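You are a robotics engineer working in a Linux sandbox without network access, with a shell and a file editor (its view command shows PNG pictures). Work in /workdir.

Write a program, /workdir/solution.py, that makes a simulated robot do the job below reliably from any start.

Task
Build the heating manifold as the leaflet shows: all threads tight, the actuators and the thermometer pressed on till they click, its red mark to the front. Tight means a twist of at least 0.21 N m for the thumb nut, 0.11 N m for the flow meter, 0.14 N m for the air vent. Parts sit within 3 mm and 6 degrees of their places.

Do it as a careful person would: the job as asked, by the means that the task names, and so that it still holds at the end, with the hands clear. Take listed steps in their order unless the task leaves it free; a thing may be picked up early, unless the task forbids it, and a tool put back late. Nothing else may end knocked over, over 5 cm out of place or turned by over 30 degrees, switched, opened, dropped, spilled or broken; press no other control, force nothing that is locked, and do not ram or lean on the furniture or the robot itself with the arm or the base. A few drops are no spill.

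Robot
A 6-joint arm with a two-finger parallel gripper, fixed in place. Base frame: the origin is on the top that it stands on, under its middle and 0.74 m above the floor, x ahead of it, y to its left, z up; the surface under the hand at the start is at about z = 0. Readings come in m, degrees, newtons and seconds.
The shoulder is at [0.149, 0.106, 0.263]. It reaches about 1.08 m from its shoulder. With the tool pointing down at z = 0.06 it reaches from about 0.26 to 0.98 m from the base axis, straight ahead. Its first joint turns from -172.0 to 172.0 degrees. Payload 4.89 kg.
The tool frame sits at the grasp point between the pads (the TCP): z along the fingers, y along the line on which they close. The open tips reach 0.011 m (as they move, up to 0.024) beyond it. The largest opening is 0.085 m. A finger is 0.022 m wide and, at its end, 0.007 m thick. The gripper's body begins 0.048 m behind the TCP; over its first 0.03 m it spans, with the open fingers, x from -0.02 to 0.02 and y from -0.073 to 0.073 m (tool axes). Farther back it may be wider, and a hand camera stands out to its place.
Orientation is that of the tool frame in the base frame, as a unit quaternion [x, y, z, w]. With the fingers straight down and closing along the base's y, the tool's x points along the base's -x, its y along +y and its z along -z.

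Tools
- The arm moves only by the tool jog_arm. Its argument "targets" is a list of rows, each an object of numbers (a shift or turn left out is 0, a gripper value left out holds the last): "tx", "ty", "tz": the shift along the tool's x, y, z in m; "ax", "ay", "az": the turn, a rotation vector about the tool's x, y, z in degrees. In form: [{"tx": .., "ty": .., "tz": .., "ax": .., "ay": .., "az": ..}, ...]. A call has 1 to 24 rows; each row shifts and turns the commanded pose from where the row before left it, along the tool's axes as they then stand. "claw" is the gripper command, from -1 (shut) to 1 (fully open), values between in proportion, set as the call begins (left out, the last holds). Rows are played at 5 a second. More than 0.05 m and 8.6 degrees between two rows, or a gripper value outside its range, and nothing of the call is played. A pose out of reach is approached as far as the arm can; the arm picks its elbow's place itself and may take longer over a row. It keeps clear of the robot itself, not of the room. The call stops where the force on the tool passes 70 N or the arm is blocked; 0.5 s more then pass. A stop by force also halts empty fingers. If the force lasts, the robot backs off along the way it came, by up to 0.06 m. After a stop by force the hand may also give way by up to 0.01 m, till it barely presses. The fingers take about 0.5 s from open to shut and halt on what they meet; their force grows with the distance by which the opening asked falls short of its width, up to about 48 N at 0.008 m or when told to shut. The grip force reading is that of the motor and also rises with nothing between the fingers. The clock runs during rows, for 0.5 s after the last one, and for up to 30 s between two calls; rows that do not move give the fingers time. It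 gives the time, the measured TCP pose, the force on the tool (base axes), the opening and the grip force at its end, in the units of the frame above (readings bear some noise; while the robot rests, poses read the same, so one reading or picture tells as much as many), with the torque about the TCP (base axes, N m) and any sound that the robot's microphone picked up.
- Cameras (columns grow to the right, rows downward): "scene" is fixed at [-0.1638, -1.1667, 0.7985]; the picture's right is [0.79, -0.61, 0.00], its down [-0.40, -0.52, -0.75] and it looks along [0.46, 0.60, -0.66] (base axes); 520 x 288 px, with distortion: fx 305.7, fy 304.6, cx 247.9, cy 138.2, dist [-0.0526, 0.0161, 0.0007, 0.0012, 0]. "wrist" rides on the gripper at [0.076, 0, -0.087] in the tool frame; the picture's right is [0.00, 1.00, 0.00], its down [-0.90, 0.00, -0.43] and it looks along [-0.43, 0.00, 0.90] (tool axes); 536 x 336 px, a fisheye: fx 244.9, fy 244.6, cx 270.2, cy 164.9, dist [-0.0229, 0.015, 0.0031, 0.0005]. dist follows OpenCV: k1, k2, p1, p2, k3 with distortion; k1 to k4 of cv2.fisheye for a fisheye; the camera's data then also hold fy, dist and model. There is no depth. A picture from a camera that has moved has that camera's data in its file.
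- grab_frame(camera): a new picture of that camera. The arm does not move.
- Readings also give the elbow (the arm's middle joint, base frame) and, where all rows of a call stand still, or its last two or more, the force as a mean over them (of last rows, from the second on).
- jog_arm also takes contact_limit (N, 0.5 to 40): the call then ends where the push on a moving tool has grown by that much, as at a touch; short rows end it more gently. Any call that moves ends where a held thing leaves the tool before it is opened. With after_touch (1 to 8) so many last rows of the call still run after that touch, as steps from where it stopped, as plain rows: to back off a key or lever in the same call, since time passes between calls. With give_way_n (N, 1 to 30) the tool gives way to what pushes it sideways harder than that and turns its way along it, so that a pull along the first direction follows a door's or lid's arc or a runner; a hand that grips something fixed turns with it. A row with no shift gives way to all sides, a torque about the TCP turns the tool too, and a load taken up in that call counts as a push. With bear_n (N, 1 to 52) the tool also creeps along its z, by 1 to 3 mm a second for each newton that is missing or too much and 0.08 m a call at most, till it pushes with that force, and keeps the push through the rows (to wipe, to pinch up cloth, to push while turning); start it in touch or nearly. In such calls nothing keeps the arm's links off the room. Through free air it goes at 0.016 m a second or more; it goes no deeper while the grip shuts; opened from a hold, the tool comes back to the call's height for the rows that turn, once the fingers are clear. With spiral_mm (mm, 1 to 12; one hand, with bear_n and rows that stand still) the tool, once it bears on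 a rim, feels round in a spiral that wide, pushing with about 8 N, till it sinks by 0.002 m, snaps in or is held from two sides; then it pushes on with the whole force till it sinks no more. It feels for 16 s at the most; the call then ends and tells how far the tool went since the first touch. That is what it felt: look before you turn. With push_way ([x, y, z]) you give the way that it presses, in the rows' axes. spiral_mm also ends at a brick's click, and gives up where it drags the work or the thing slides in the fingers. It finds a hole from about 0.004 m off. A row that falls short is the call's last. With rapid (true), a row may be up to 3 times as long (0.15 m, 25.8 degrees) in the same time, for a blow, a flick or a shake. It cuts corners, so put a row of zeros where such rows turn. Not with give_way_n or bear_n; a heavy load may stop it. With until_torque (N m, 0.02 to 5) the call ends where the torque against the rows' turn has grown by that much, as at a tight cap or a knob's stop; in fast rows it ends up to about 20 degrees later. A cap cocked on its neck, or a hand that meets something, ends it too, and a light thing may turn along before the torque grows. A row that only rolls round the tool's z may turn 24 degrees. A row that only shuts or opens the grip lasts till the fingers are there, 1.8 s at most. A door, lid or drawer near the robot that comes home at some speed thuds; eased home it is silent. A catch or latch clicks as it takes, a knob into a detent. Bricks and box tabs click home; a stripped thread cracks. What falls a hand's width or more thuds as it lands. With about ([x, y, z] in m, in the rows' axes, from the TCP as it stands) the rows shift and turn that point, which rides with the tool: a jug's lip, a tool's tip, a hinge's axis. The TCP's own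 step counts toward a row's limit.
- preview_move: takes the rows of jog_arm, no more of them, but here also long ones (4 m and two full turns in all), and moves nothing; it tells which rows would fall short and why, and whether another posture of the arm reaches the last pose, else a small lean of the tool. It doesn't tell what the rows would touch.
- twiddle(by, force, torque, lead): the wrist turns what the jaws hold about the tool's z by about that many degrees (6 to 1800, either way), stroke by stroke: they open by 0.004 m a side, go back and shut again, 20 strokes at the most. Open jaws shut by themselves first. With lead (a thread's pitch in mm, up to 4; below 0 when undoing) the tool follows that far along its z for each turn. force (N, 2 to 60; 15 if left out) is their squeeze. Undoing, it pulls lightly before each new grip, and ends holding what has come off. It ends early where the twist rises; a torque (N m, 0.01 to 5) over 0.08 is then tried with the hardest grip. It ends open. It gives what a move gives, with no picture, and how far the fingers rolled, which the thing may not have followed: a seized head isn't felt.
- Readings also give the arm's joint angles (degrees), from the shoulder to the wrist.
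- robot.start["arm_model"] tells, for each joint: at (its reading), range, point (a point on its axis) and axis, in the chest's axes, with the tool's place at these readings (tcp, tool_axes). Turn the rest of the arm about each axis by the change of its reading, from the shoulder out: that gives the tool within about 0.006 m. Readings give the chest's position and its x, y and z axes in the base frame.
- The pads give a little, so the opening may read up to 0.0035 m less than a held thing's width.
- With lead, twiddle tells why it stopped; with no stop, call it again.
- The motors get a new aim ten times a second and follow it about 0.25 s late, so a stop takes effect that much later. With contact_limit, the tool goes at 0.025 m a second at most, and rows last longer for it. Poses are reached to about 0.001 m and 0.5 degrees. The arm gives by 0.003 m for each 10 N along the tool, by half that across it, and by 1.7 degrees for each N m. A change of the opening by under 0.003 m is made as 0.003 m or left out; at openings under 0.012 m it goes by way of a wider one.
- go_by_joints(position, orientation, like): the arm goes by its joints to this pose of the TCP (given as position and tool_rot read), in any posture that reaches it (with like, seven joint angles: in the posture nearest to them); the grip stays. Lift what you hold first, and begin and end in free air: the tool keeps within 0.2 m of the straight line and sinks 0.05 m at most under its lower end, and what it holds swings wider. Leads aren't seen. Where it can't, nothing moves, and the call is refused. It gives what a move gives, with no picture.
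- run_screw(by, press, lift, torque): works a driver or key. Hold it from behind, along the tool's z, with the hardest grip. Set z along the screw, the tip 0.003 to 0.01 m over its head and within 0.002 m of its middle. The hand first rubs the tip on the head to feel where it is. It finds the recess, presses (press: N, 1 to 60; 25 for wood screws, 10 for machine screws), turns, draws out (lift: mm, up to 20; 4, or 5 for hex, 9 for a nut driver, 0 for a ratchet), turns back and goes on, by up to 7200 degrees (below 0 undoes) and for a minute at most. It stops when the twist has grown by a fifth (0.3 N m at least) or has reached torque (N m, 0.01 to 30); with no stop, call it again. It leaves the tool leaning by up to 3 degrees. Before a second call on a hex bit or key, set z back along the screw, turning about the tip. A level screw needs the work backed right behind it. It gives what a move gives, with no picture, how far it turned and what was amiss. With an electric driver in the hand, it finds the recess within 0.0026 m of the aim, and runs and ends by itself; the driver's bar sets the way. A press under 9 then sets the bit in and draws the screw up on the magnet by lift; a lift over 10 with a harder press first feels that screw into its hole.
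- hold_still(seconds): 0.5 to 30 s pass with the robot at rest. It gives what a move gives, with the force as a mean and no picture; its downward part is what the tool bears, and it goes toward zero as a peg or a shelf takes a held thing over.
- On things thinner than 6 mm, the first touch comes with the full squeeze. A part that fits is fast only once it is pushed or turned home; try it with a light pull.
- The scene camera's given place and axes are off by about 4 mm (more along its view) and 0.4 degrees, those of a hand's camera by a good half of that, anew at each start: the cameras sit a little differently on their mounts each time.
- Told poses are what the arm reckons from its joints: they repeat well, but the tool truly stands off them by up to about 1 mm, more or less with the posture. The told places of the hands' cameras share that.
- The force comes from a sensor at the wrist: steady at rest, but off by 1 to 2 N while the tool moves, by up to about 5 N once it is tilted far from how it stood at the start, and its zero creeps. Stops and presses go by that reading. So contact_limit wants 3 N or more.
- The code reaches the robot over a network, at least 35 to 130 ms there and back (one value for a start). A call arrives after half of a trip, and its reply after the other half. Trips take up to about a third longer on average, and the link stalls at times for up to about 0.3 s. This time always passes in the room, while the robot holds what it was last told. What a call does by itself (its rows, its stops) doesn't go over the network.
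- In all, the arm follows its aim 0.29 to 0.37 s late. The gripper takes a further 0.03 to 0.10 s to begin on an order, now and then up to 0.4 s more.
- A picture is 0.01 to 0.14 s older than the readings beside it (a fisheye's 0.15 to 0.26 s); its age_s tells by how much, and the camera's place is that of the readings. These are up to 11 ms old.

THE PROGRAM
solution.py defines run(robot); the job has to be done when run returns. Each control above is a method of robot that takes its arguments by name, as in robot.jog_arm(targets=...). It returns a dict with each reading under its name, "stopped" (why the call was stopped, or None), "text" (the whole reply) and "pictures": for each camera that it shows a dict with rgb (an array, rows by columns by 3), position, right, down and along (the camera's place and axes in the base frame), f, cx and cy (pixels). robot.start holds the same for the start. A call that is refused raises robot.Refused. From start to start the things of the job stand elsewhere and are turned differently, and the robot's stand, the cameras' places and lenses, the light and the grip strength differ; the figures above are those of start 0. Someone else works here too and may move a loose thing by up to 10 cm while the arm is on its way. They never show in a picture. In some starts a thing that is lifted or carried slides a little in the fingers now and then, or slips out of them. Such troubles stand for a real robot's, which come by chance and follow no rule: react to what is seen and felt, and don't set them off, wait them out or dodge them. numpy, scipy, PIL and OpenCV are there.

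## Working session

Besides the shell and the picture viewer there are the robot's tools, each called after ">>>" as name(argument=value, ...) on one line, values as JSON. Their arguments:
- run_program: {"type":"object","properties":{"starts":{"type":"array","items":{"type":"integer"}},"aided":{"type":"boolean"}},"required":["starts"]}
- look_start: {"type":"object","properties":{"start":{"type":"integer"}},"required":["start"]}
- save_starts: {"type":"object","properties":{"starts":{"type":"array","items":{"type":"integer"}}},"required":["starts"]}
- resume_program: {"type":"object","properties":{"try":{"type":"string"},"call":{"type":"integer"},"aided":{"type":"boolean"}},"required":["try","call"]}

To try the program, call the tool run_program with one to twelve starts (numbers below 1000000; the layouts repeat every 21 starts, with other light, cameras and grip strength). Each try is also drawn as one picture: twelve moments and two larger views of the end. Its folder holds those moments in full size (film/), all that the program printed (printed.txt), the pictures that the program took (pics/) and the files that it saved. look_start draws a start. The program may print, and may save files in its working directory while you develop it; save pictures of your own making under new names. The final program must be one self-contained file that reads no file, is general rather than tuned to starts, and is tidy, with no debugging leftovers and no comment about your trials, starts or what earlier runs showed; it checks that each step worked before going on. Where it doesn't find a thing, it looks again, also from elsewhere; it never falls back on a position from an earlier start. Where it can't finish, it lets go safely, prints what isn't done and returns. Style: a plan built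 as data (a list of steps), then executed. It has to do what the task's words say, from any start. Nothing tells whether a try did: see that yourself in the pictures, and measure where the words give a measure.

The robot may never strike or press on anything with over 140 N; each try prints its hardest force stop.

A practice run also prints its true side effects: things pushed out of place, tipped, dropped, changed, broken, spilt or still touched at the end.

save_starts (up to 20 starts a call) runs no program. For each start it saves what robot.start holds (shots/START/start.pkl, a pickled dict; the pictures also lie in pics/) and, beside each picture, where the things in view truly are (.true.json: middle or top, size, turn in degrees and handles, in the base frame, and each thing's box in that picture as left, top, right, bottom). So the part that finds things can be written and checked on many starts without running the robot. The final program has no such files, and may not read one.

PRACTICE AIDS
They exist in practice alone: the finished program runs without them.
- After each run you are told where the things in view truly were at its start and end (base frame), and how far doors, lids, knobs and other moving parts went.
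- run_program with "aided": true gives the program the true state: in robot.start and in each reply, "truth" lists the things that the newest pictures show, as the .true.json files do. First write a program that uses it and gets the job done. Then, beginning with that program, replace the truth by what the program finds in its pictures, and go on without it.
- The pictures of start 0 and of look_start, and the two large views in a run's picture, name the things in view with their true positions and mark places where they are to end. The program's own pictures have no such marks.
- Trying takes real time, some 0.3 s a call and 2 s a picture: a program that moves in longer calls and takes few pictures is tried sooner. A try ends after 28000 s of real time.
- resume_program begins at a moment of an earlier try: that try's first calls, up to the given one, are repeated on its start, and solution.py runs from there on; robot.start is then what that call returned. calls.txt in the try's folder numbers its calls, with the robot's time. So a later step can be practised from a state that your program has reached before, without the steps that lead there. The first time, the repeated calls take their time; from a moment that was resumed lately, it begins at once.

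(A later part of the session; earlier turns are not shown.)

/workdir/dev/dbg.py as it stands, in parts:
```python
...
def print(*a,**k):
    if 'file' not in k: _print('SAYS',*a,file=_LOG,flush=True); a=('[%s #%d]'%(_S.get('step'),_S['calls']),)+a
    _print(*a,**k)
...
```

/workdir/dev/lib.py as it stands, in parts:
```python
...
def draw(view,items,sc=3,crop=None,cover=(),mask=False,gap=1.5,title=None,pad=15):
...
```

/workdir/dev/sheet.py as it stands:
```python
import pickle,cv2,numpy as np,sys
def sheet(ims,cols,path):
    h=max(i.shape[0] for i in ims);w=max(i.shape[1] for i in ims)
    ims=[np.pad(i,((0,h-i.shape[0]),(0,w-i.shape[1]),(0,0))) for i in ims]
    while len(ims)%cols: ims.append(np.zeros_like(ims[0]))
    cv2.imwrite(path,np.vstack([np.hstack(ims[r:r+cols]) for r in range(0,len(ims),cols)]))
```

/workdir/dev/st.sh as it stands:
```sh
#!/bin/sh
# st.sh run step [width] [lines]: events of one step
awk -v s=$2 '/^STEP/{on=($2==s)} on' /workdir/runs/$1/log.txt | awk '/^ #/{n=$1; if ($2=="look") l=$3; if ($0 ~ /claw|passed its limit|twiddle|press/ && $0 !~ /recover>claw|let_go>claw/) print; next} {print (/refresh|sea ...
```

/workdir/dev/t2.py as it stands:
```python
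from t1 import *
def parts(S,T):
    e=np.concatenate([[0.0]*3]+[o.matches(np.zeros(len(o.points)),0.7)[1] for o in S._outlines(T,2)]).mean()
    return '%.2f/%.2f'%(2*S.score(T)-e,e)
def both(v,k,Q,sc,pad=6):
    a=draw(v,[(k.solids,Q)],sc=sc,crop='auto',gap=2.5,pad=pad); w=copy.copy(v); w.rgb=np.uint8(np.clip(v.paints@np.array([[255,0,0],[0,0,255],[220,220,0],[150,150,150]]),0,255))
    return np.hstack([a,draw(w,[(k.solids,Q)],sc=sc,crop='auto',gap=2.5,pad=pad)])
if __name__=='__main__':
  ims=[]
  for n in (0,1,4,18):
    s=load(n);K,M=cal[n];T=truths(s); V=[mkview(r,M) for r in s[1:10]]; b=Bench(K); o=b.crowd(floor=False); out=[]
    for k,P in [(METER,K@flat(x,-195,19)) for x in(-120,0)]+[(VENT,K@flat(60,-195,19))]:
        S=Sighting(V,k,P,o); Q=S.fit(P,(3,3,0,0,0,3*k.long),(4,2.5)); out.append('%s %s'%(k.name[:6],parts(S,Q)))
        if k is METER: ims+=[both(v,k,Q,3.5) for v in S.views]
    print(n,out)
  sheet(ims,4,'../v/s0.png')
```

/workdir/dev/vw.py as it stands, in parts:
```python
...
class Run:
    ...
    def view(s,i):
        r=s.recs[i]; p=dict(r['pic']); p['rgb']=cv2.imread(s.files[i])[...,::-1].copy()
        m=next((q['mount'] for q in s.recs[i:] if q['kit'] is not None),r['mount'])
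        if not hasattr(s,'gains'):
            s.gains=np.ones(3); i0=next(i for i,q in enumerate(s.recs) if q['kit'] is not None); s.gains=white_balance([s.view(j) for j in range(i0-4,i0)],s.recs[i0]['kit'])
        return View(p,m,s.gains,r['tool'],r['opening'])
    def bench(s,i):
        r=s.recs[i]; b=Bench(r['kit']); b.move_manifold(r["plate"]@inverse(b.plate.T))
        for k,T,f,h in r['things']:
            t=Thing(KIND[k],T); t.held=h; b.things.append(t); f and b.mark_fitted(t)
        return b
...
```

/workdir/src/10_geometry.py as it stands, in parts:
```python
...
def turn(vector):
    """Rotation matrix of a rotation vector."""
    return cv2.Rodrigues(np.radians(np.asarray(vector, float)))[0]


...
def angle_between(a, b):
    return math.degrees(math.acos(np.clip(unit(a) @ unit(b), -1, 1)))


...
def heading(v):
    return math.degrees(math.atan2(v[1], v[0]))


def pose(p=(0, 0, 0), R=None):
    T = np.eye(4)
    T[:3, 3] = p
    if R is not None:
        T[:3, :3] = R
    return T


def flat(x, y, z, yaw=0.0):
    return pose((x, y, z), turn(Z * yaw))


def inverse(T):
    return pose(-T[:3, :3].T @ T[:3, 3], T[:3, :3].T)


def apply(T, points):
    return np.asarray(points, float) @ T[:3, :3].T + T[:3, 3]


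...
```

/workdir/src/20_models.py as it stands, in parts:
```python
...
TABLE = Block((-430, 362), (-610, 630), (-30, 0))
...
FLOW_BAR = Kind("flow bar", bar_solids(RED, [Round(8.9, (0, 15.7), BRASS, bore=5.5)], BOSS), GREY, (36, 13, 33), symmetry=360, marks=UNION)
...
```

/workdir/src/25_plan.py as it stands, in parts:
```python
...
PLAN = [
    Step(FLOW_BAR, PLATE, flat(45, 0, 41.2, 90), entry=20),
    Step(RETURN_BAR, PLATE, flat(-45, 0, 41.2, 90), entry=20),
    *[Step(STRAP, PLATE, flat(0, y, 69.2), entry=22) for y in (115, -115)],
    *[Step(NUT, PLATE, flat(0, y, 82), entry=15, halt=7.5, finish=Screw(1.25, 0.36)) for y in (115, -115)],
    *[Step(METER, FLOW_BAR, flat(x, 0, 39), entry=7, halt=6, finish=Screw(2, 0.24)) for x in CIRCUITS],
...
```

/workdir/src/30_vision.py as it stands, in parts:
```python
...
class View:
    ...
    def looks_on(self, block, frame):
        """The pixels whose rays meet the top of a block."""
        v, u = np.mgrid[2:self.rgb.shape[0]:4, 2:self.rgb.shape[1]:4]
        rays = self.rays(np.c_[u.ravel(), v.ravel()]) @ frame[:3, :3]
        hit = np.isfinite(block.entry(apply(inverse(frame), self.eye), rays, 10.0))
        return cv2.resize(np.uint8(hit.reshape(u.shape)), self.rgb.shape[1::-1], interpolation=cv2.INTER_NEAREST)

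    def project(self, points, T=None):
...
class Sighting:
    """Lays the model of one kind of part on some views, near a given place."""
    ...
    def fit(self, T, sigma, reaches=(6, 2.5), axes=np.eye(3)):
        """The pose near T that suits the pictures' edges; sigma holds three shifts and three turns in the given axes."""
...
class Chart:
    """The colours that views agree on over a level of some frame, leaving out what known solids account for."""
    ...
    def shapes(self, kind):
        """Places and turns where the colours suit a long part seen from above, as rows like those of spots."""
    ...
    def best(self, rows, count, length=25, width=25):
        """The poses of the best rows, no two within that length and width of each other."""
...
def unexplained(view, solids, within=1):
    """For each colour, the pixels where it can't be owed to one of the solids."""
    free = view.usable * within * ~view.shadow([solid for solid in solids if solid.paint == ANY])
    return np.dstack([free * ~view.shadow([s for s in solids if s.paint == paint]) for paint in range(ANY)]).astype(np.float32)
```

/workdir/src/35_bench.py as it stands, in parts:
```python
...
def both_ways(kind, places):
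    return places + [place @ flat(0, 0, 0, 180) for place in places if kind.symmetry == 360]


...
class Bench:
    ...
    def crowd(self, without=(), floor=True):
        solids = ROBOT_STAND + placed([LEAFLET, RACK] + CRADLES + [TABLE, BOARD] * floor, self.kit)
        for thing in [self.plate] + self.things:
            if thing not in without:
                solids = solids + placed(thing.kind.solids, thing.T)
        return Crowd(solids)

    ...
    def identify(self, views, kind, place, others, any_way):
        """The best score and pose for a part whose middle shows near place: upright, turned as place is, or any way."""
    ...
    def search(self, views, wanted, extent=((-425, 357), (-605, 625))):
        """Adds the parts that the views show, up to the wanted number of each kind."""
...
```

```bash
cd /workdir; for d in 015_start1 015_start2 016_start1 018_start1 018_start11 018_start8; do echo "== $d"; grep -B4 -A1 "^SAYS.*slipped" runs/$d/log.txt | sed 's/>follow//; s/\.0\([],]\)/\1/g; s/, /,/g' | cut -c1-150; grep -A14 "^SAYS.*slipped" runs/$d/log.txt | grep search | cut -c1-200; done; grep -n -i -B3 -A3 "left the tool" runs/021_start7/calls.txt | cut -c1-200 | head -20; head -c 600 runs/021_start7/calls.txt
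```

```text
== 015_start1
 #68 t104 fetch>take>claw [-74.8,405.1,41.1] r-33 l30 F [1,1,1] w24.1/35 
 #69 t106 fetch>take [-74.8,405.3,61.8] r-33 l30 F [-0,-0,-0] w15.2/0 
  took lean 30 cost 30 in hand [-8.1,0,28.9]
 #71 t106 insert>travel [-75,405.3,63.2] r-33 l30 F [0,0,0] w14.5/0 stopped in row 1: the held thing left the tool; the commanded pose is now the meas
SAYS clamp strap: it slipped out of the fingers
 #72 t108 recover>claw [-75,405.3,63.5] r-33 l30 F [0,0,0] w29.7/0 
  search 2 missing [] clamp  0.81 [124.0, 457.0, 14.0] t9 | clamp  0.81 [-84.0, 407.0, 18.0] t0
== 015_start2
  took lean 0 cost 0 in hand [-0.3,0,47.4]
 #219 t773 insert>travel [44.3,-73.9,152.6] r-56 l0 F [0,0,-0] w13.6/44 
 #220 t774 insert>travel [44.2,-74,152.9] r-56 l0 F [0,0,-0] w13.6/44 
 #221 look 38 insert
SAYS flow meter: it slipped out of the fingers
 #222 t775 recover>claw [44.2,-74,152.8] r-56 l0 F [0,0,-0] w27.5/0 
  search 2 missing ['flow meter'] 
== 016_start1
 #369 t1156 fetch>take>claw [-251,-234.4,28.5] r20 l0 F [0,-1,1] w35.6/19 
 #370 t1157 fetch>take [-250.9,-233.9,48.7] r20 l0 F [0,-2,0] w35.6/20 
  took lean 0 cost 0 in hand [-0.5,0,28.4]
 #372 t1161 insert>travel [-45.4,-23.3,137.7] r24 l0 F [0,-2,0] w29.7/0 stopped in row 15: the held thing left the tool; the commanded pose is now the
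SAYS adapter ring: it slipped out of the fingers
 #373 t1162 recover [-45.1,-23.5,137.8] r24 l0 F [-0,-1,0] w29.7/0 
  search 2 missing [] adapte 0.73 [160.0, -388.0, 18.0] t0 | adapte 0.75 [-117.0, -33.0, 18.0] t180
== 018_start1
 #38 t72 fetch>take>claw [7.1,244.9,72.1] r-62 l0 F [-0,0,1] w36.0/35 
 #39 t73 fetch>take [6.9,245.4,92] r-63 l0 F [0,-0,-7] w36.0/35 
  took lean 0 cost 0 in hand [0,0,37]
 #41 t76 insert>travel [28.2,113.4,174.9] r-19 l1 F [-0,0,0] w26.7/0 stopped in row 11: the held thing left the tool; the commanded pose is now the me
SAYS flow bar: it slipped out of the fingers
 #42 t77 recover [28.4,113.2,174.8] r-19 l0 F [-0,0,0] w26.7/0 
  search 2 missing ['flow bar'] 
== 018_start11
 #152 t400 fetch>take [192.8,-298.7,54.1] r125 l16 F [-0,0,-1] w27.7/25 
  took lean 40 cost 40 in hand [-11.2,0,32.1]
 #154 t405 put_down>travel [210.3,204.5,205.1] r126 l29 F [0,-0,-0] w27.2/25 
 #155 t407 put_down>travel [214,323,199.4] r127 l40 F [1,1,1] w20.7/0 heard: thud ; stopped in row 6: the held thing left the tool; the commanded pose
SAYS thumb nut: it slipped out of the fingers
 #156 t408 recover [214.1,322.7,199.3] r127 l40 F [1,1,1] w20.7/0 
  search 2 missing [] thumb  0.63 [179.0, 323.0, 15.0] t147
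== 018_start8
 #392 look 63 insert
  hold [0.4,0.5,28.3] lean 1.5 true-est [-0.6,-1,0] tilt 15/16
  host False [-28569.67,-6821.12,41.2] 87.84 true-est [-12225784531.5,-394309898197.3,-2.2] tilt 0/0
 #394 t1245 put_down>travel [-24.8,100.3,97.2] r-63 l2 F [6,-7,-5] w28.3/0 stopped in row 19: the held thing left the tool; the commanded pose is now 
SAYS adapter ring: it slipped out of the fingers
 #395 t1246 recover [-25.5,99.9,99.4] r-63 l2 F [3,-2,-1] w30.5/0 
--
  took lean 0 cost 0 in hand [0.3,0,28.7]
 #414 t1280 put_down>travel [-29.1,95,101.1] r-137 l1 F [-1,-3,3] w31.1/44 stopped in row 18: the force on the tool passed its limit at 85 N (the read
SAYS adapter ring: the arm stopped: stopped in row 18: the force on the tool passed its limit at 85 N (the readings are from after the stop); the comm
 #415 t1281 recover [-29,95,101.3] r-137 l1 F [-2,-3,2] w30.0/0 stopped in row 3: the held thing left the tool; the commanded pose is now the measured
SAYS adapter ring: it slipped out of the fingers
 #416 t1283 recover [-29.1,94.9,101.2] r-137 l1 F [0,-1,-0] w30.0/0 
  search 2 missing ['adapter ring'] adapte 0.67 [-270.0, -97.0, 6.0] t0
  search 2 missing ['adapter ring'] 
1 0.9 s jog_arm
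2 2.2 s jog_arm
3 4.6 s jog_arm
4 4.7 s grab_frame
5 7.7 s jog_arm
6 7.8 s grab_frame
7 11.7 s jog_arm
8 11.9 s grab_frame
9 13.8 s jog_arm
10 13.9 s grab_frame
11 15.9 s jog_arm
12 16.0 s grab_frame
13 18.0 s jog_arm
14 18.1 s grab_frame
15 18.7 s preview_move
16 24.1 s jog_arm
17 24.2 s grab_frame
18 24.4 s preview_move
19 26.3 s jog_arm
20 26.4 s grab_frame
21 26.6 s preview_move
22 29.0 s jog_arm
23 29.1 s grab_frame
24 29.3 s preview_move
25 31.6 s jog_arm
26 31.7 s grab_frame
27 31.9 s preview_move
28 33.9 s jog_arm
29 34.0 s grab_frame
30 51.5 s preview_move
31 55.1 s jo
```

```bash
cd /workdir/dev; export OMP_NUM_THREADS=1 OPENBLAS_NUM_THREADS=1; cat > a.py <<'E'
from vw import *
import re
for s in (8,10,15,16):
    R=Run(f'020_start{s}'); L=open(R.dir+'/log.txt').read().split('\n'); step=None; look=None; drops={}; fails=set()
    for l in L:
        if l.startswith('STEP'): step=int(l.split()[1])
        m=re.match(r' #\d+ look (\d+)',l)
        if m: look=int(m.group(1))
        if l.startswith('DROPPED'): drops[step]=(look+1,l)
        if l.startswith('FAILED'): fails.add(step)
    for st,(i,l) in drops.items():
        r=R.recs[i]; k=PLAN[st].kind; known=[T for n,T,f,h in R.recs[i]['things'] if n==k.name and not h]
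        c=[t for j in (i,i+1) for t in R.recs[j]['truth'] if t['name']==k.name and all(np.linalg.norm(np.array(t['centre'])*1000-apply(T,k.middle))>8 for T in known)]
        at=re.search(r'\[.*\]',l).group(0).replace('.0','')
        print(s,st,k.name[:9],'v%d'%i,at,'->',(np.round(apply(inverse(r['kit']),np.array(c[-1]['centre'])*1000)).astype(int).tolist(),c[-1]['tilt']) if c else None,'FAIL'*(st in fails))
E
python a.py
```

```text
8 2 clamp str v18 [10, 141, 138] -> ([-22, 195, 19], 0) 
8 3 clamp str v26 [35, 30, 148] -> ([33, 86, 87], 30) FAIL
8 4 thumb nut v156 [4, 86, 151] -> ([18, 54, 30], 87) FAIL
8 6 flow mete v201 [-88, -151, 168] -> ([-113, -261, 23], 92) 
8 9 lock ring v401 [-8, -40, 172] -> ([-14, -160, 27], 90) FAIL
8 13 thermomet v428 [72, -33, 209] -> None FAIL
8 14 adapter r v485 [-2, -327, 150] -> None 
8 16 adapter r v494 [-27, -187, 131] -> ([-18, -242, 18], 0) 
8 17 valve act v502 [-87, -382, 166] -> None 
8 18 valve act v511 [60, -333, 196] -> None 
8 19 valve act v519 [13, -227, 197] -> None 
10 4 thumb nut v24 [55, -221, 128] -> None 
10 5 thumb nut v30 [26, -177, 127] -> ([55, -159, 28], 119) 
10 9 lock ring v52 [45, 27, 192] -> ([45, 26, 89], 0) 
10 14 adapter r v68 [-37, -32, 173] -> ([-28, -90, 93], 13) 
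10 15 adapter r v74 [-245, -258, 109] -> ([-28, -90, 93], 13) 
10 18 valve act v207 [-59, -166, 196] -> ([-83, -277, 34], 90) 
15 2 clamp str v20 [-46, 314, 117] -> ([-54, 359, 19], 0) 
15 4 thumb nut v31 [21, 58, 144] -> ([41, 3, 88], 13) 
15 6 flow mete v143 [-71, -130, 167] -> ([-109, 173, 23], 92) 
15 8 flow mete v163 [6, 222, 216] -> ([-40, 281, 23], 92) 
15 9 lock ring v175 [8, -204, 201] -> None FAIL
15 10 lock ring v188 [-1, 250, 176] -> None FAIL
15 11 lock ring v207 [-171, -93, 159] -> ([-246, -93, 15], 90) 
15 13 thermomet v217 [113, -167, 208] -> None 
15 14 adapter r v223 [66, -187, 200] -> ([87, -236, 18], 0) 
15 15 adapter r v229 [-65, -23, 137] -> ([-100, -23, 21], 10) 
15 16 adapter r v236 [-83, -39, 148] -> ([-94, -29, 22], 0) 
15 18 valve act v245 [-83, -295, 196] -> ([-90, -351, 38], 0) 
15 19 valve act v251 [-54, -130, 194] -> ([-1359, -295, -718], 90) FAIL
16 3 clamp str v23 [67, 406, 132] -> ([91, 428, 13], 5) 
16 4 thumb nut v31 [28, 37, 140] -> ([40, -2, 88], 12) 
16 6 flow mete v113 [-71, -129, 168] -> ([-114, -113, 23], 92) 
16 8 flow mete v128 [21, 102, 216] -> ([10, 178, 23], 90) 
16 9 lock ring v141 [141, -249, 178] -> ([164, -305, 23], 0) 
16 10 lock ring v152 [25, -43, 186] -> ([15, -84, 31], 90) 
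16 12 air vent v181 [8, -60, 201] -> None FAIL
16 13 thermomet v305 [43, 77, 169] -> None FAIL
16 15 adapter r v400 [1, -249, 148] -> None 
16 16 adapter r v406 [-47, -74, 139] -> ([-46, -74, 84], 0) 
16 18 valve act v413 [-47, -23, 177] -> ([-46, -25, 106], 0) 
```

```bash
cd /workdir/dev; export OMP_NUM_THREADS=1 OPENBLAS_NUM_THREADS=1; cat > a.py <<'E'
from vw import *
ims=[]
for s,i,p in ((8,26,(33,86,87)),(8,157,(18,54,30)),(8,402,(-14,-160,27)),(8,429,(72,-33,40)),(10,69,(-28,-90,93)),(15,32,(41,3,88)),(16,153,(15,-84,31)),(16,182,(8,-60,60)),(16,306,(43,77,60))):
    R=Run(f'020_start{s}'); v=R.view(i); c=v.project(apply(R.recs[i]['kit'],p)).astype(int); x=np.clip(c[0]-95,0,536-190); y=np.clip(c[1]-65,0,336-130)
    ims.append(cv2.resize(v.rgb[y:y+130,x:x+190,::-1],None,fx=2,fy=2,interpolation=cv2.INTER_CUBIC))
sheet(ims,3,'../v/s0.png')
E
python a.py
```

```text
(no output)
```

View /workdir/v/s0.png

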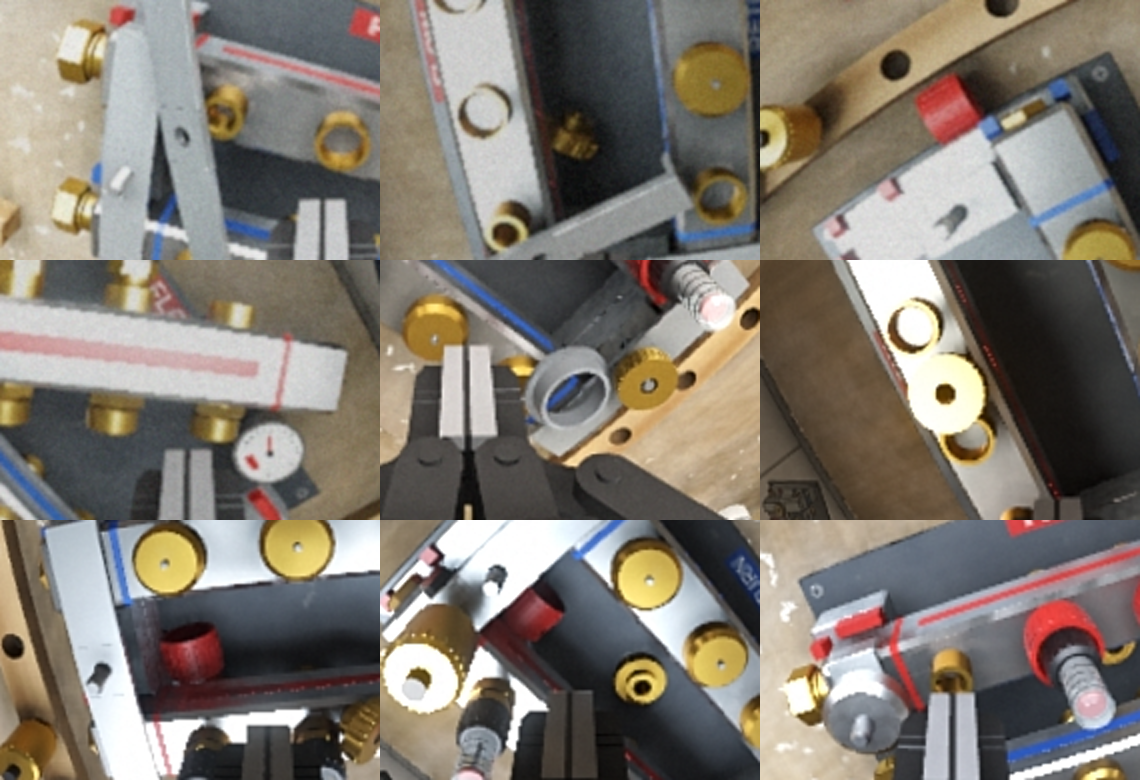

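```bash
cd /workdir; dev/st.sh 018_start11 5 150 30; echo; dev/st.sh 018_start1 0 150 14; grep -n "look" runs/018_start1/log.txt | sed -n 12,18p | cut -c1-80; cat dev/data.py | cut -c1-220 | head -40
```

```text
STEP 5 thumb nut cpu 34
 v28 r 0.68 [182,-299,12] true-est [-2,-0.5,0.8] tilt 43/57
 v29 r 0.74 [180,-299,12] true-est [0.3,-0.6,1] tilt 56/57
 v30 r 0.76 [180,-299,11] true-est [0.2,-0.4,1.8] tilt 55/57
 #151 t398 take>claw [192.7,-298.9,34.6] r125 l16 F [0,0,1] w27.7/26 
 took lean 40 cost 40 in hand [-11.2,0,32.1]
!! it slipped out of the fingers
 v32 sits no 0.00
 v32 search 2 missing [] thumb 0.63 [179,323,15] t147
 v33 r 0.81 [177,324,15] true-est [1.4,-1,-0.3] tilt 143/143
 v34 r 0.74 [178,323,15] true-est [0.6,-0.1,0.3] tilt 144/143
 v35 r 0.71 [178,323,15] true-est [0.6,0,0.1] tilt 145/143
 #177 t442 take>claw [172.8,318.4,40.5] r-52 l26 F [-2,0,9] w22.7/19 
 #178 t444 take>claw [172.8,318.4,40.2] r-52 l26 F [0,1,1] w44.0/0 
!! the fingers missed it
 v36 r 0.52 [180,324,14] no truth
 v37 r 0.59 [183,324,9] no truth
 v38 r 0.70 [185,325,8] no truth
 v39 r 0.71 [185,323,9] no truth
 v40 r 0.71 [185,323,9] no truth
 #199 t478 take>claw [191,328.1,36.1] r58 l16 F [1,0,5] w20.7/0 
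 #200 t480 take>claw [190.8,328.2,36.6] r58 l16 F [0,0,0] w44.0/0 
!! the fingers missed it
 v45 search 5 missing [] flow m 0.90 [-119,-195,49] t0 | flow m 0.83 [-60,-195,49] t0 | air ve 0.83 [61,-195,48] t0 | flow m 0.82 [0,-195,49] t0 | loc
 v46 r 0.00 [118,230,24] true-est [67.7,94.5,-15.9] tilt 43/180
 v48 r 0.48 [118,230,24] true-est [67.7,94.5,-15.9] tilt 43/180
 v48 sits no 0.00
 v48 search 2 missing ['thumb nut'] 
!! it isn't where it was
 v53 search 5 missing [] thumb 0.58 [121,340,27] t86

STEP 0 flow bar cpu 27
 v11 r 0.62 [7,245,61] true-est [0.9,-0.5,0.1] tilt 0/0
 #38 t72 take>claw [7.1,244.9,72.1] r-62 l0 F [0,0,1] w36.0/35 
 took lean 0 cost 0 in hand [0,0,37]
!! it slipped out of the fingers
 v13 sits no 0.29
 v13 search 2 missing ['flow bar'] 
 v18 search 5 missing ['flow bar'] 
 v24 search 11 missing ['flow bar'] 
!! it is nowhere to be seen
 v29 search 5 missing ['flow bar'] 
 v35 search 11 missing ['flow bar'] 
!! it is nowhere to be seen
 v40 search 5 missing ['flow bar'] return 0.72 [7,324,61] t0 | clamp 0.84 [-83,404,18] t0 | clamp 0.77 [122,457,16] t10 | flow m 0.88 [-120,-196,50] t
22: #23 look 8 survey>look_at
23: #25 t31 survey>look_at>travel>follow [-150.6, -257.1, 240.0] r-2 l0 F [0.0, 
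24: #26 look 9 survey>look_at
25: #28 t34 survey>look_at>travel>follow [69.0, -257.6, 240.1] r15 l0 F [-1.0, -
26: #29 look 10 survey>look_at
30: #32 look 11 fetch>approach
45: #46 t81 recover>look_around>look_at>travel>follow [9.7, 134.9, 183.5] r-20 l
from lib import *
RUNS={int(f.split('start')[1].split('/')[0]):f for f in sorted(glob.glob('/workdir/runs/01[01]_*/shots.pkl'))}
def load(n): return pickle.load(open(RUNS[n],'rb'))
def truths(s):
    out={}
    for r in s:
        for t in r['truth']:
            c=np.array(t['centre'])*1000
            if not any(k[0]==t['name'] and np.linalg.norm(np.array(k[1])-c)<6 for k in out): out[(t['name'],tuple(c))]=t
    return list(out.values())
def kit(s):
    fb=[t for t in truths(s) if t['name']=='flow bar'][0]
    yaw=round(fb['yaw']/45)*45; K=flat(0,0,0,yaw); K[:2,3]=np.array(fb['centre'][:2])*1000-K[:2,:2]@[-2,245]; return K
def near(r,T):
    v=mkview(r); aim=v.tool[:3,3]+v.tool[:3,2]*100
    return min([t for t in T if t['name']==r['name']],key=lambda t:np.linalg.norm(np.array(t['centre'])*1000-aim))
def plane(v,K,z,x0,x1,y0,y1,sc=1.5,step=50,title=''):
    U,W=np.meshgrid(np.arange(x0,x1,1/sc),np.arange(y1,y0,-1/sc))
    m=v.project(apply(K,np.dstack([U,W,0*U+z]))).astype(np.float32)
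    im=cv2.remap(v.rgb[...,::-1],m,None,cv2.INTER_CUBIC); g=im.copy()
    for u in range(int(np.ceil(x0/step))*step,int(x1),step):
        x=int((u-x0)*sc); cv2.line(g,(x,0),(x,9999),(0,255,0),1); cv2.putText(g,str(u),(x+2,im.shape[0]-4),0,0.4,(255,0,255),1); cv2.putText(im,str(u),(x+2,im.shape[0]-4),0,0.4,(255,0,255),1)
    for u in range(int(np.ceil(y0/step))*step,int(y1),step):
        y=int((y1-u)*sc); cv2.line(g,(0,y),(9999,y),(0,255,0),1); cv2.putText(g,str(u),(2,y-2),0,0.4,(255,0,255),1); cv2.putText(im,str(u),(2,y-2),0,0.4,(255,0,255),1)
    return cv2.addWeighted(im,0.75,g,0.25,0)
cal=pickle.load(open('/workdir/dev/cal.pkl','rb'))
```

```bash
cd /workdir/dev; export OMP_NUM_THREADS=1 OPENBLAS_NUM_THREADS=1; cat > a.py <<'E'
from vw import *
ims=[]
R=Run('018_start11')
for i in (35,38,39,40):
    v=R.view(i); c=v.project(apply(R.recs[i]['kit'],(184,324,10))).astype(int); x=np.clip(c[0]-48,0,536-96); y=np.clip(c[1]-48,0,336-96)
    ims.append(cv2.resize(v.rgb[y:y+96,x:x+96,::-1],None,fx=3,fy=3,interpolation=cv2.INTER_CUBIC))
R=Run('018_start1')
for i in (12,13,15,16):
    v=R.view(i); K=R.recs[i]['kit']; t=[t for t in R.recs[i]['truth'] if t['name']=='flow bar'][0]; c=v.project(np.array(t['centre'])*1000).astype(int); x=np.clip(c[0]-144,0,536-288); y=np.clip(c[1]-144,0,336-288)
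    ims.append(v.rgb[y:y+288,x:x+288,::-1]); print(np.round(apply(inverse(K),np.array(t['centre'])*1000)),t['tilt'],t['yaw'])
sheet(ims,4,'../v/s0.png')
E
python a.py
```

```text
[ 24. 194.  41.] 90 -23.0
[ 24. 194.  41.] 90 -23.0
[ 24. 194.  41.] 90 -23.0
[ 24. 194.  41.] 90 -23.0
```

View /workdir/v/s0.png

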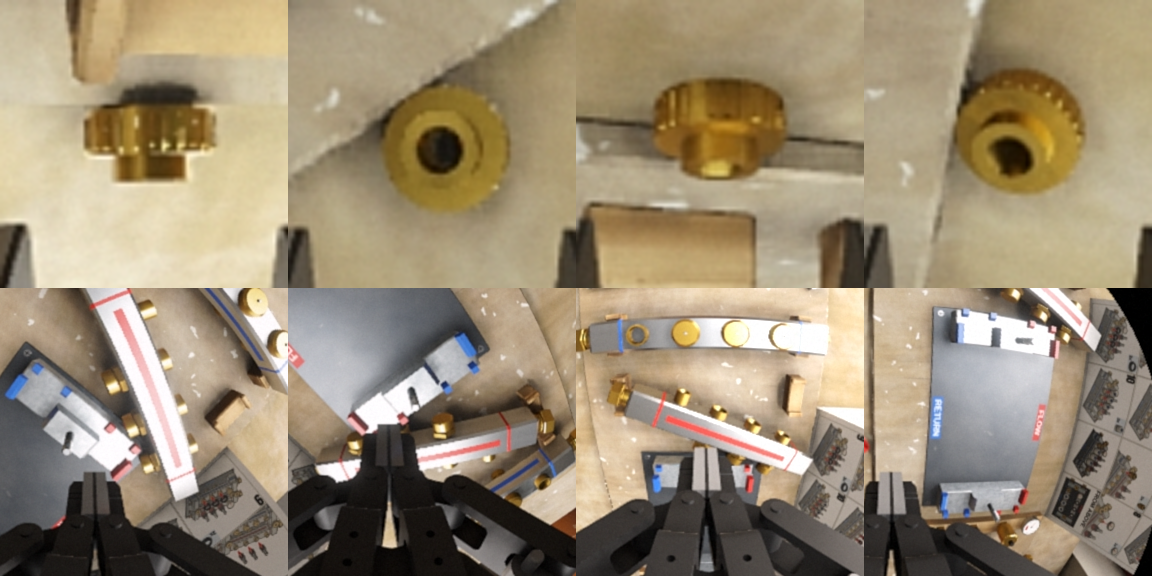

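```bash
cd /workdir/dev; export OMP_NUM_THREADS=1 OPENBLAS_NUM_THREADS=1; cat lib.py | cut -c1-200 | head -30; cat > a.py <<'E'
from vw import *
R=Run('018_start1')
for idx in ((12,13),(14,15,16,17,18)):
    V=[R.view(i) for i in idx]; b=R.bench(14); K=b.kit; others=b.crowd(floor=False)
    W=[unexplained(v,others.solids,v.looks_on(TABLE,K)) for v in V]
    for z in (70,35):
        c=Chart(V,W,K,((-425,357),(-605,625)),z,4); rows=c.shapes(FLOW_BAR)
        for P in c.best(rows,3,FLOW_BAR.radius):
            Q=inverse(K)@P; out=[b.identify(V,FLOW_BAR,p,others,True) for p in both_ways(FLOW_BAR,[P])]
            print(z,np.round(Q[:3,3]),round(heading(Q[:3,0])),['%.2f t%.0f'%(s,angle_between(T[:3,2],Z)) for s,T in out])
    for roll in (90,-90):
      for pitch in (0,7):
        T=K@flat(24,194,41,-23+180)@pose(R=turn(-Y*pitch)@turn(X*roll))@pose((-10,0,-18)); S=Sighting(V,FLOW_BAR,T,others); T=S.fit(T,(3,3,3,6,6,6),(6,4,2)); print(roll,pitch,parts(S,T),np.round(apply(inverse(K)@T,(10,0,18))),np.round(T[2,:3],2))
E
python a.py
```

```text
import glob,pickle,sys,time,os
for _f in sorted(glob.glob('/workdir/src/*.py')): exec(compile(open(_f).read(),_f,'exec'))
from sheet import sheet
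def shots(run): return pickle.load(open(sorted(glob.glob(f'/workdir/runs/{run}*/shots.pkl'))[0],'rb'))
def mkview(r,mount=np.eye(4),gains=np.ones(3)):
    st=r.get('state'); pic=r['pictures']['wrist']
    if st: return View(pic,mount,gains,pose(np.array(st['position'])*1000,Rotation.from_quat(st['tool_rot']).as_matrix()),st['opening']*1000)
    v=View(pic,np.eye(4),gains,np.eye(4),0); cam=pose((76,0,-87),np.array([[0,1,0],[-.9019,0,-.432],[-.432,0,.9019]]).T)
    return View(pic,mount,gains,v.told@inverse(cam),85)
def draw(view,items,sc=3,crop=None,cover=(),mask=False,gap=1.5,title=None,pad=15):
    im=view.rgb[...,::-1].copy()
    if mask: im[view.usable==0]=im[view.usable==0]//2+np.uint8([80,0,0])
    im=cv2.resize(im,None,fx=sc,fy=sc,interpolation=cv2.INTER_CUBIC); allp=[]
    for solids,T in items:
        o=Outline(view,solids,T,2,gap,cover); w=o.matches(np.zeros(len(o.points)),0.7)[1]; allp.append(o.pixels)
        for p,k in zip(o.pixels,w): cv2.circle(im,tuple(np.round((p+.5)*sc-.5).astype(int)),1,(0,255,0) if k>0.4 else (255,0,255),-1)
    if crop=='auto':
        a=np.vstack(allp) if allp else []
        if len(a)==0: return np.zeros((10,10,3),np.uint8)
        lo=np.maximum(a.min(0)-pad,0).astype(int);hi=(a.max(0)+pad).astype(int); crop=(lo[1],hi[1],lo[0],hi[0])
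    if crop: im=im[int(crop[0]*sc):int(crop[1]*sc),int(crop[2]*sc):int(crop[3]*sc)].copy()
    if title: cv2.putText(im,title,(3,14),0,0.5,(0,255,255),1)
    return im
def fitdims(views,model,P,free,sig=2.0,gap=1.5,cams=0.3,rounds=((5,(2.5,2,1.5)),(3,(1.5,1,1)),(2,(0.8,0.7,0.6))),mount=False,verbose=True):
    """model(P)-> solids in base frame"""
    P=dict(P);n=len(free);I=np.eye(4)
    def pts(solids,v):
        return [apply(s.at,s.edges(apply(inverse(s.at),v.eye),g)[0]) for s,g in solids]
    for reach,widths in rounds:
        S=model(P); outs=[Outline(v,S,I,reach,gap) for v in views]
70 [ 31. 191.  70.] 156 ['0.39 t0', '0.36 t0']
70 [ 19. 167.  70.] 144 ['0.31 t0', '0.27 t0']
70 [  3. 143.  70.] -54 ['0.30 t0', '0.30 t0']
35 [ 27. 207.  35.] -30 ['0.33 t0', '0.36 t0']
35 [ 11. 187.  35.] -48 ['0.27 t0', '0.27 t0']
35 [ 95. 243.  35.] -132 ['0.22 t0', '0.23 t0']
90 0 0.22/0.40 [ 24. 198.  39.] [-0.02  1.    0.05]
90 7 0.33/0.62 [ 24. 197.  41.] [0.09 1.   0.02]
-90 0 0.25/0.39 [ 24. 198.  38.] [-0.02 -1.   -0.05]
-90 7 0.30/0.53 [ 24. 197.  42.] [ 0.08 -1.   -0.03]
70 [ 43. 211.  70.] -18 ['0.36 t0', '0.38 t0']
70 [ 31. 179.  70.] -30 ['0.35 t0', '0.39 t0']
70 [ -1. 163.  70.] -174 ['0.25 t0', '0.29 t0']
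35 [ 31. 183.  35.] -18 ['0.34 t0', '0.33 t0']
35 [ 19. 159.  35.] -36 ['0.33 t0', '0.34 t0']
35 [ 31. 211.  35.] 168 ['0.36 t0', '0.30 t0']
90 0 0.56/0.61 [ 25. 197.  41.] [0.08 1.   0.  ]
90 7 0.56/0.61 [ 25. 197.  41.] [0.08 1.   0.  ]
-90 0 0.59/0.54 [ 25. 196.  42.] [ 0.08 -1.   -0.  ]
-90 7 0.59/0.54 [ 25. 197.  42.] [ 0.08 -1.   -0.  ]
```

```bash
cd /workdir/dev; export OMP_NUM_THREADS=1 OPENBLAS_NUM_THREADS=1; cat > a.py <<'E'
from vw import *
R=Run('018_start1'); b=R.bench(14); K=b.kit; others=b.crowd(floor=False); ims=[]
V=[R.view(i) for i in (12,13,14,15,16)]
T=K@flat(24,194,41,-23+180)@pose(R=turn(-Y*7)@turn(X*90))@pose((-10,0,-18)); S=Sighting(V,FLOW_BAR,T,others,most=4); T=S.fit(T,(3,3,3,6,6,6),(6,4,2)); print(parts(S,T))
for v in (V[0],V[3]):
    U,W=np.meshgrid(np.arange(-150,175,1/1.8),np.arange(60,-28,-1/1.8)); m=v.project(apply(T,np.dstack([U,0*U+5,W]))).astype(np.float32)
    pa=np.uint8(np.clip(v.may_be@np.array([[0,0,255],[255,0,0],[0,220,220],[150,150,150]]),0,255))
    d=draw(v,[(FLOW_BAR.solids,T)],sc=3,gap=3)
    ims+=[cv2.remap(d,(m+.5)*3-.5,None,cv2.INTER_LINEAR),cv2.remap(pa,m,None,cv2.INTER_LINEAR)]
R=Run('020_start8'); v=R.view(429); ims.append(cv2.resize(v.rgb[60:230,100:430,::-1],None,fx=1.77,fy=1.77))
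sheet(ims,2,'../v/s0.png')
E
python a.py
```

```text
0.44/0.61
```

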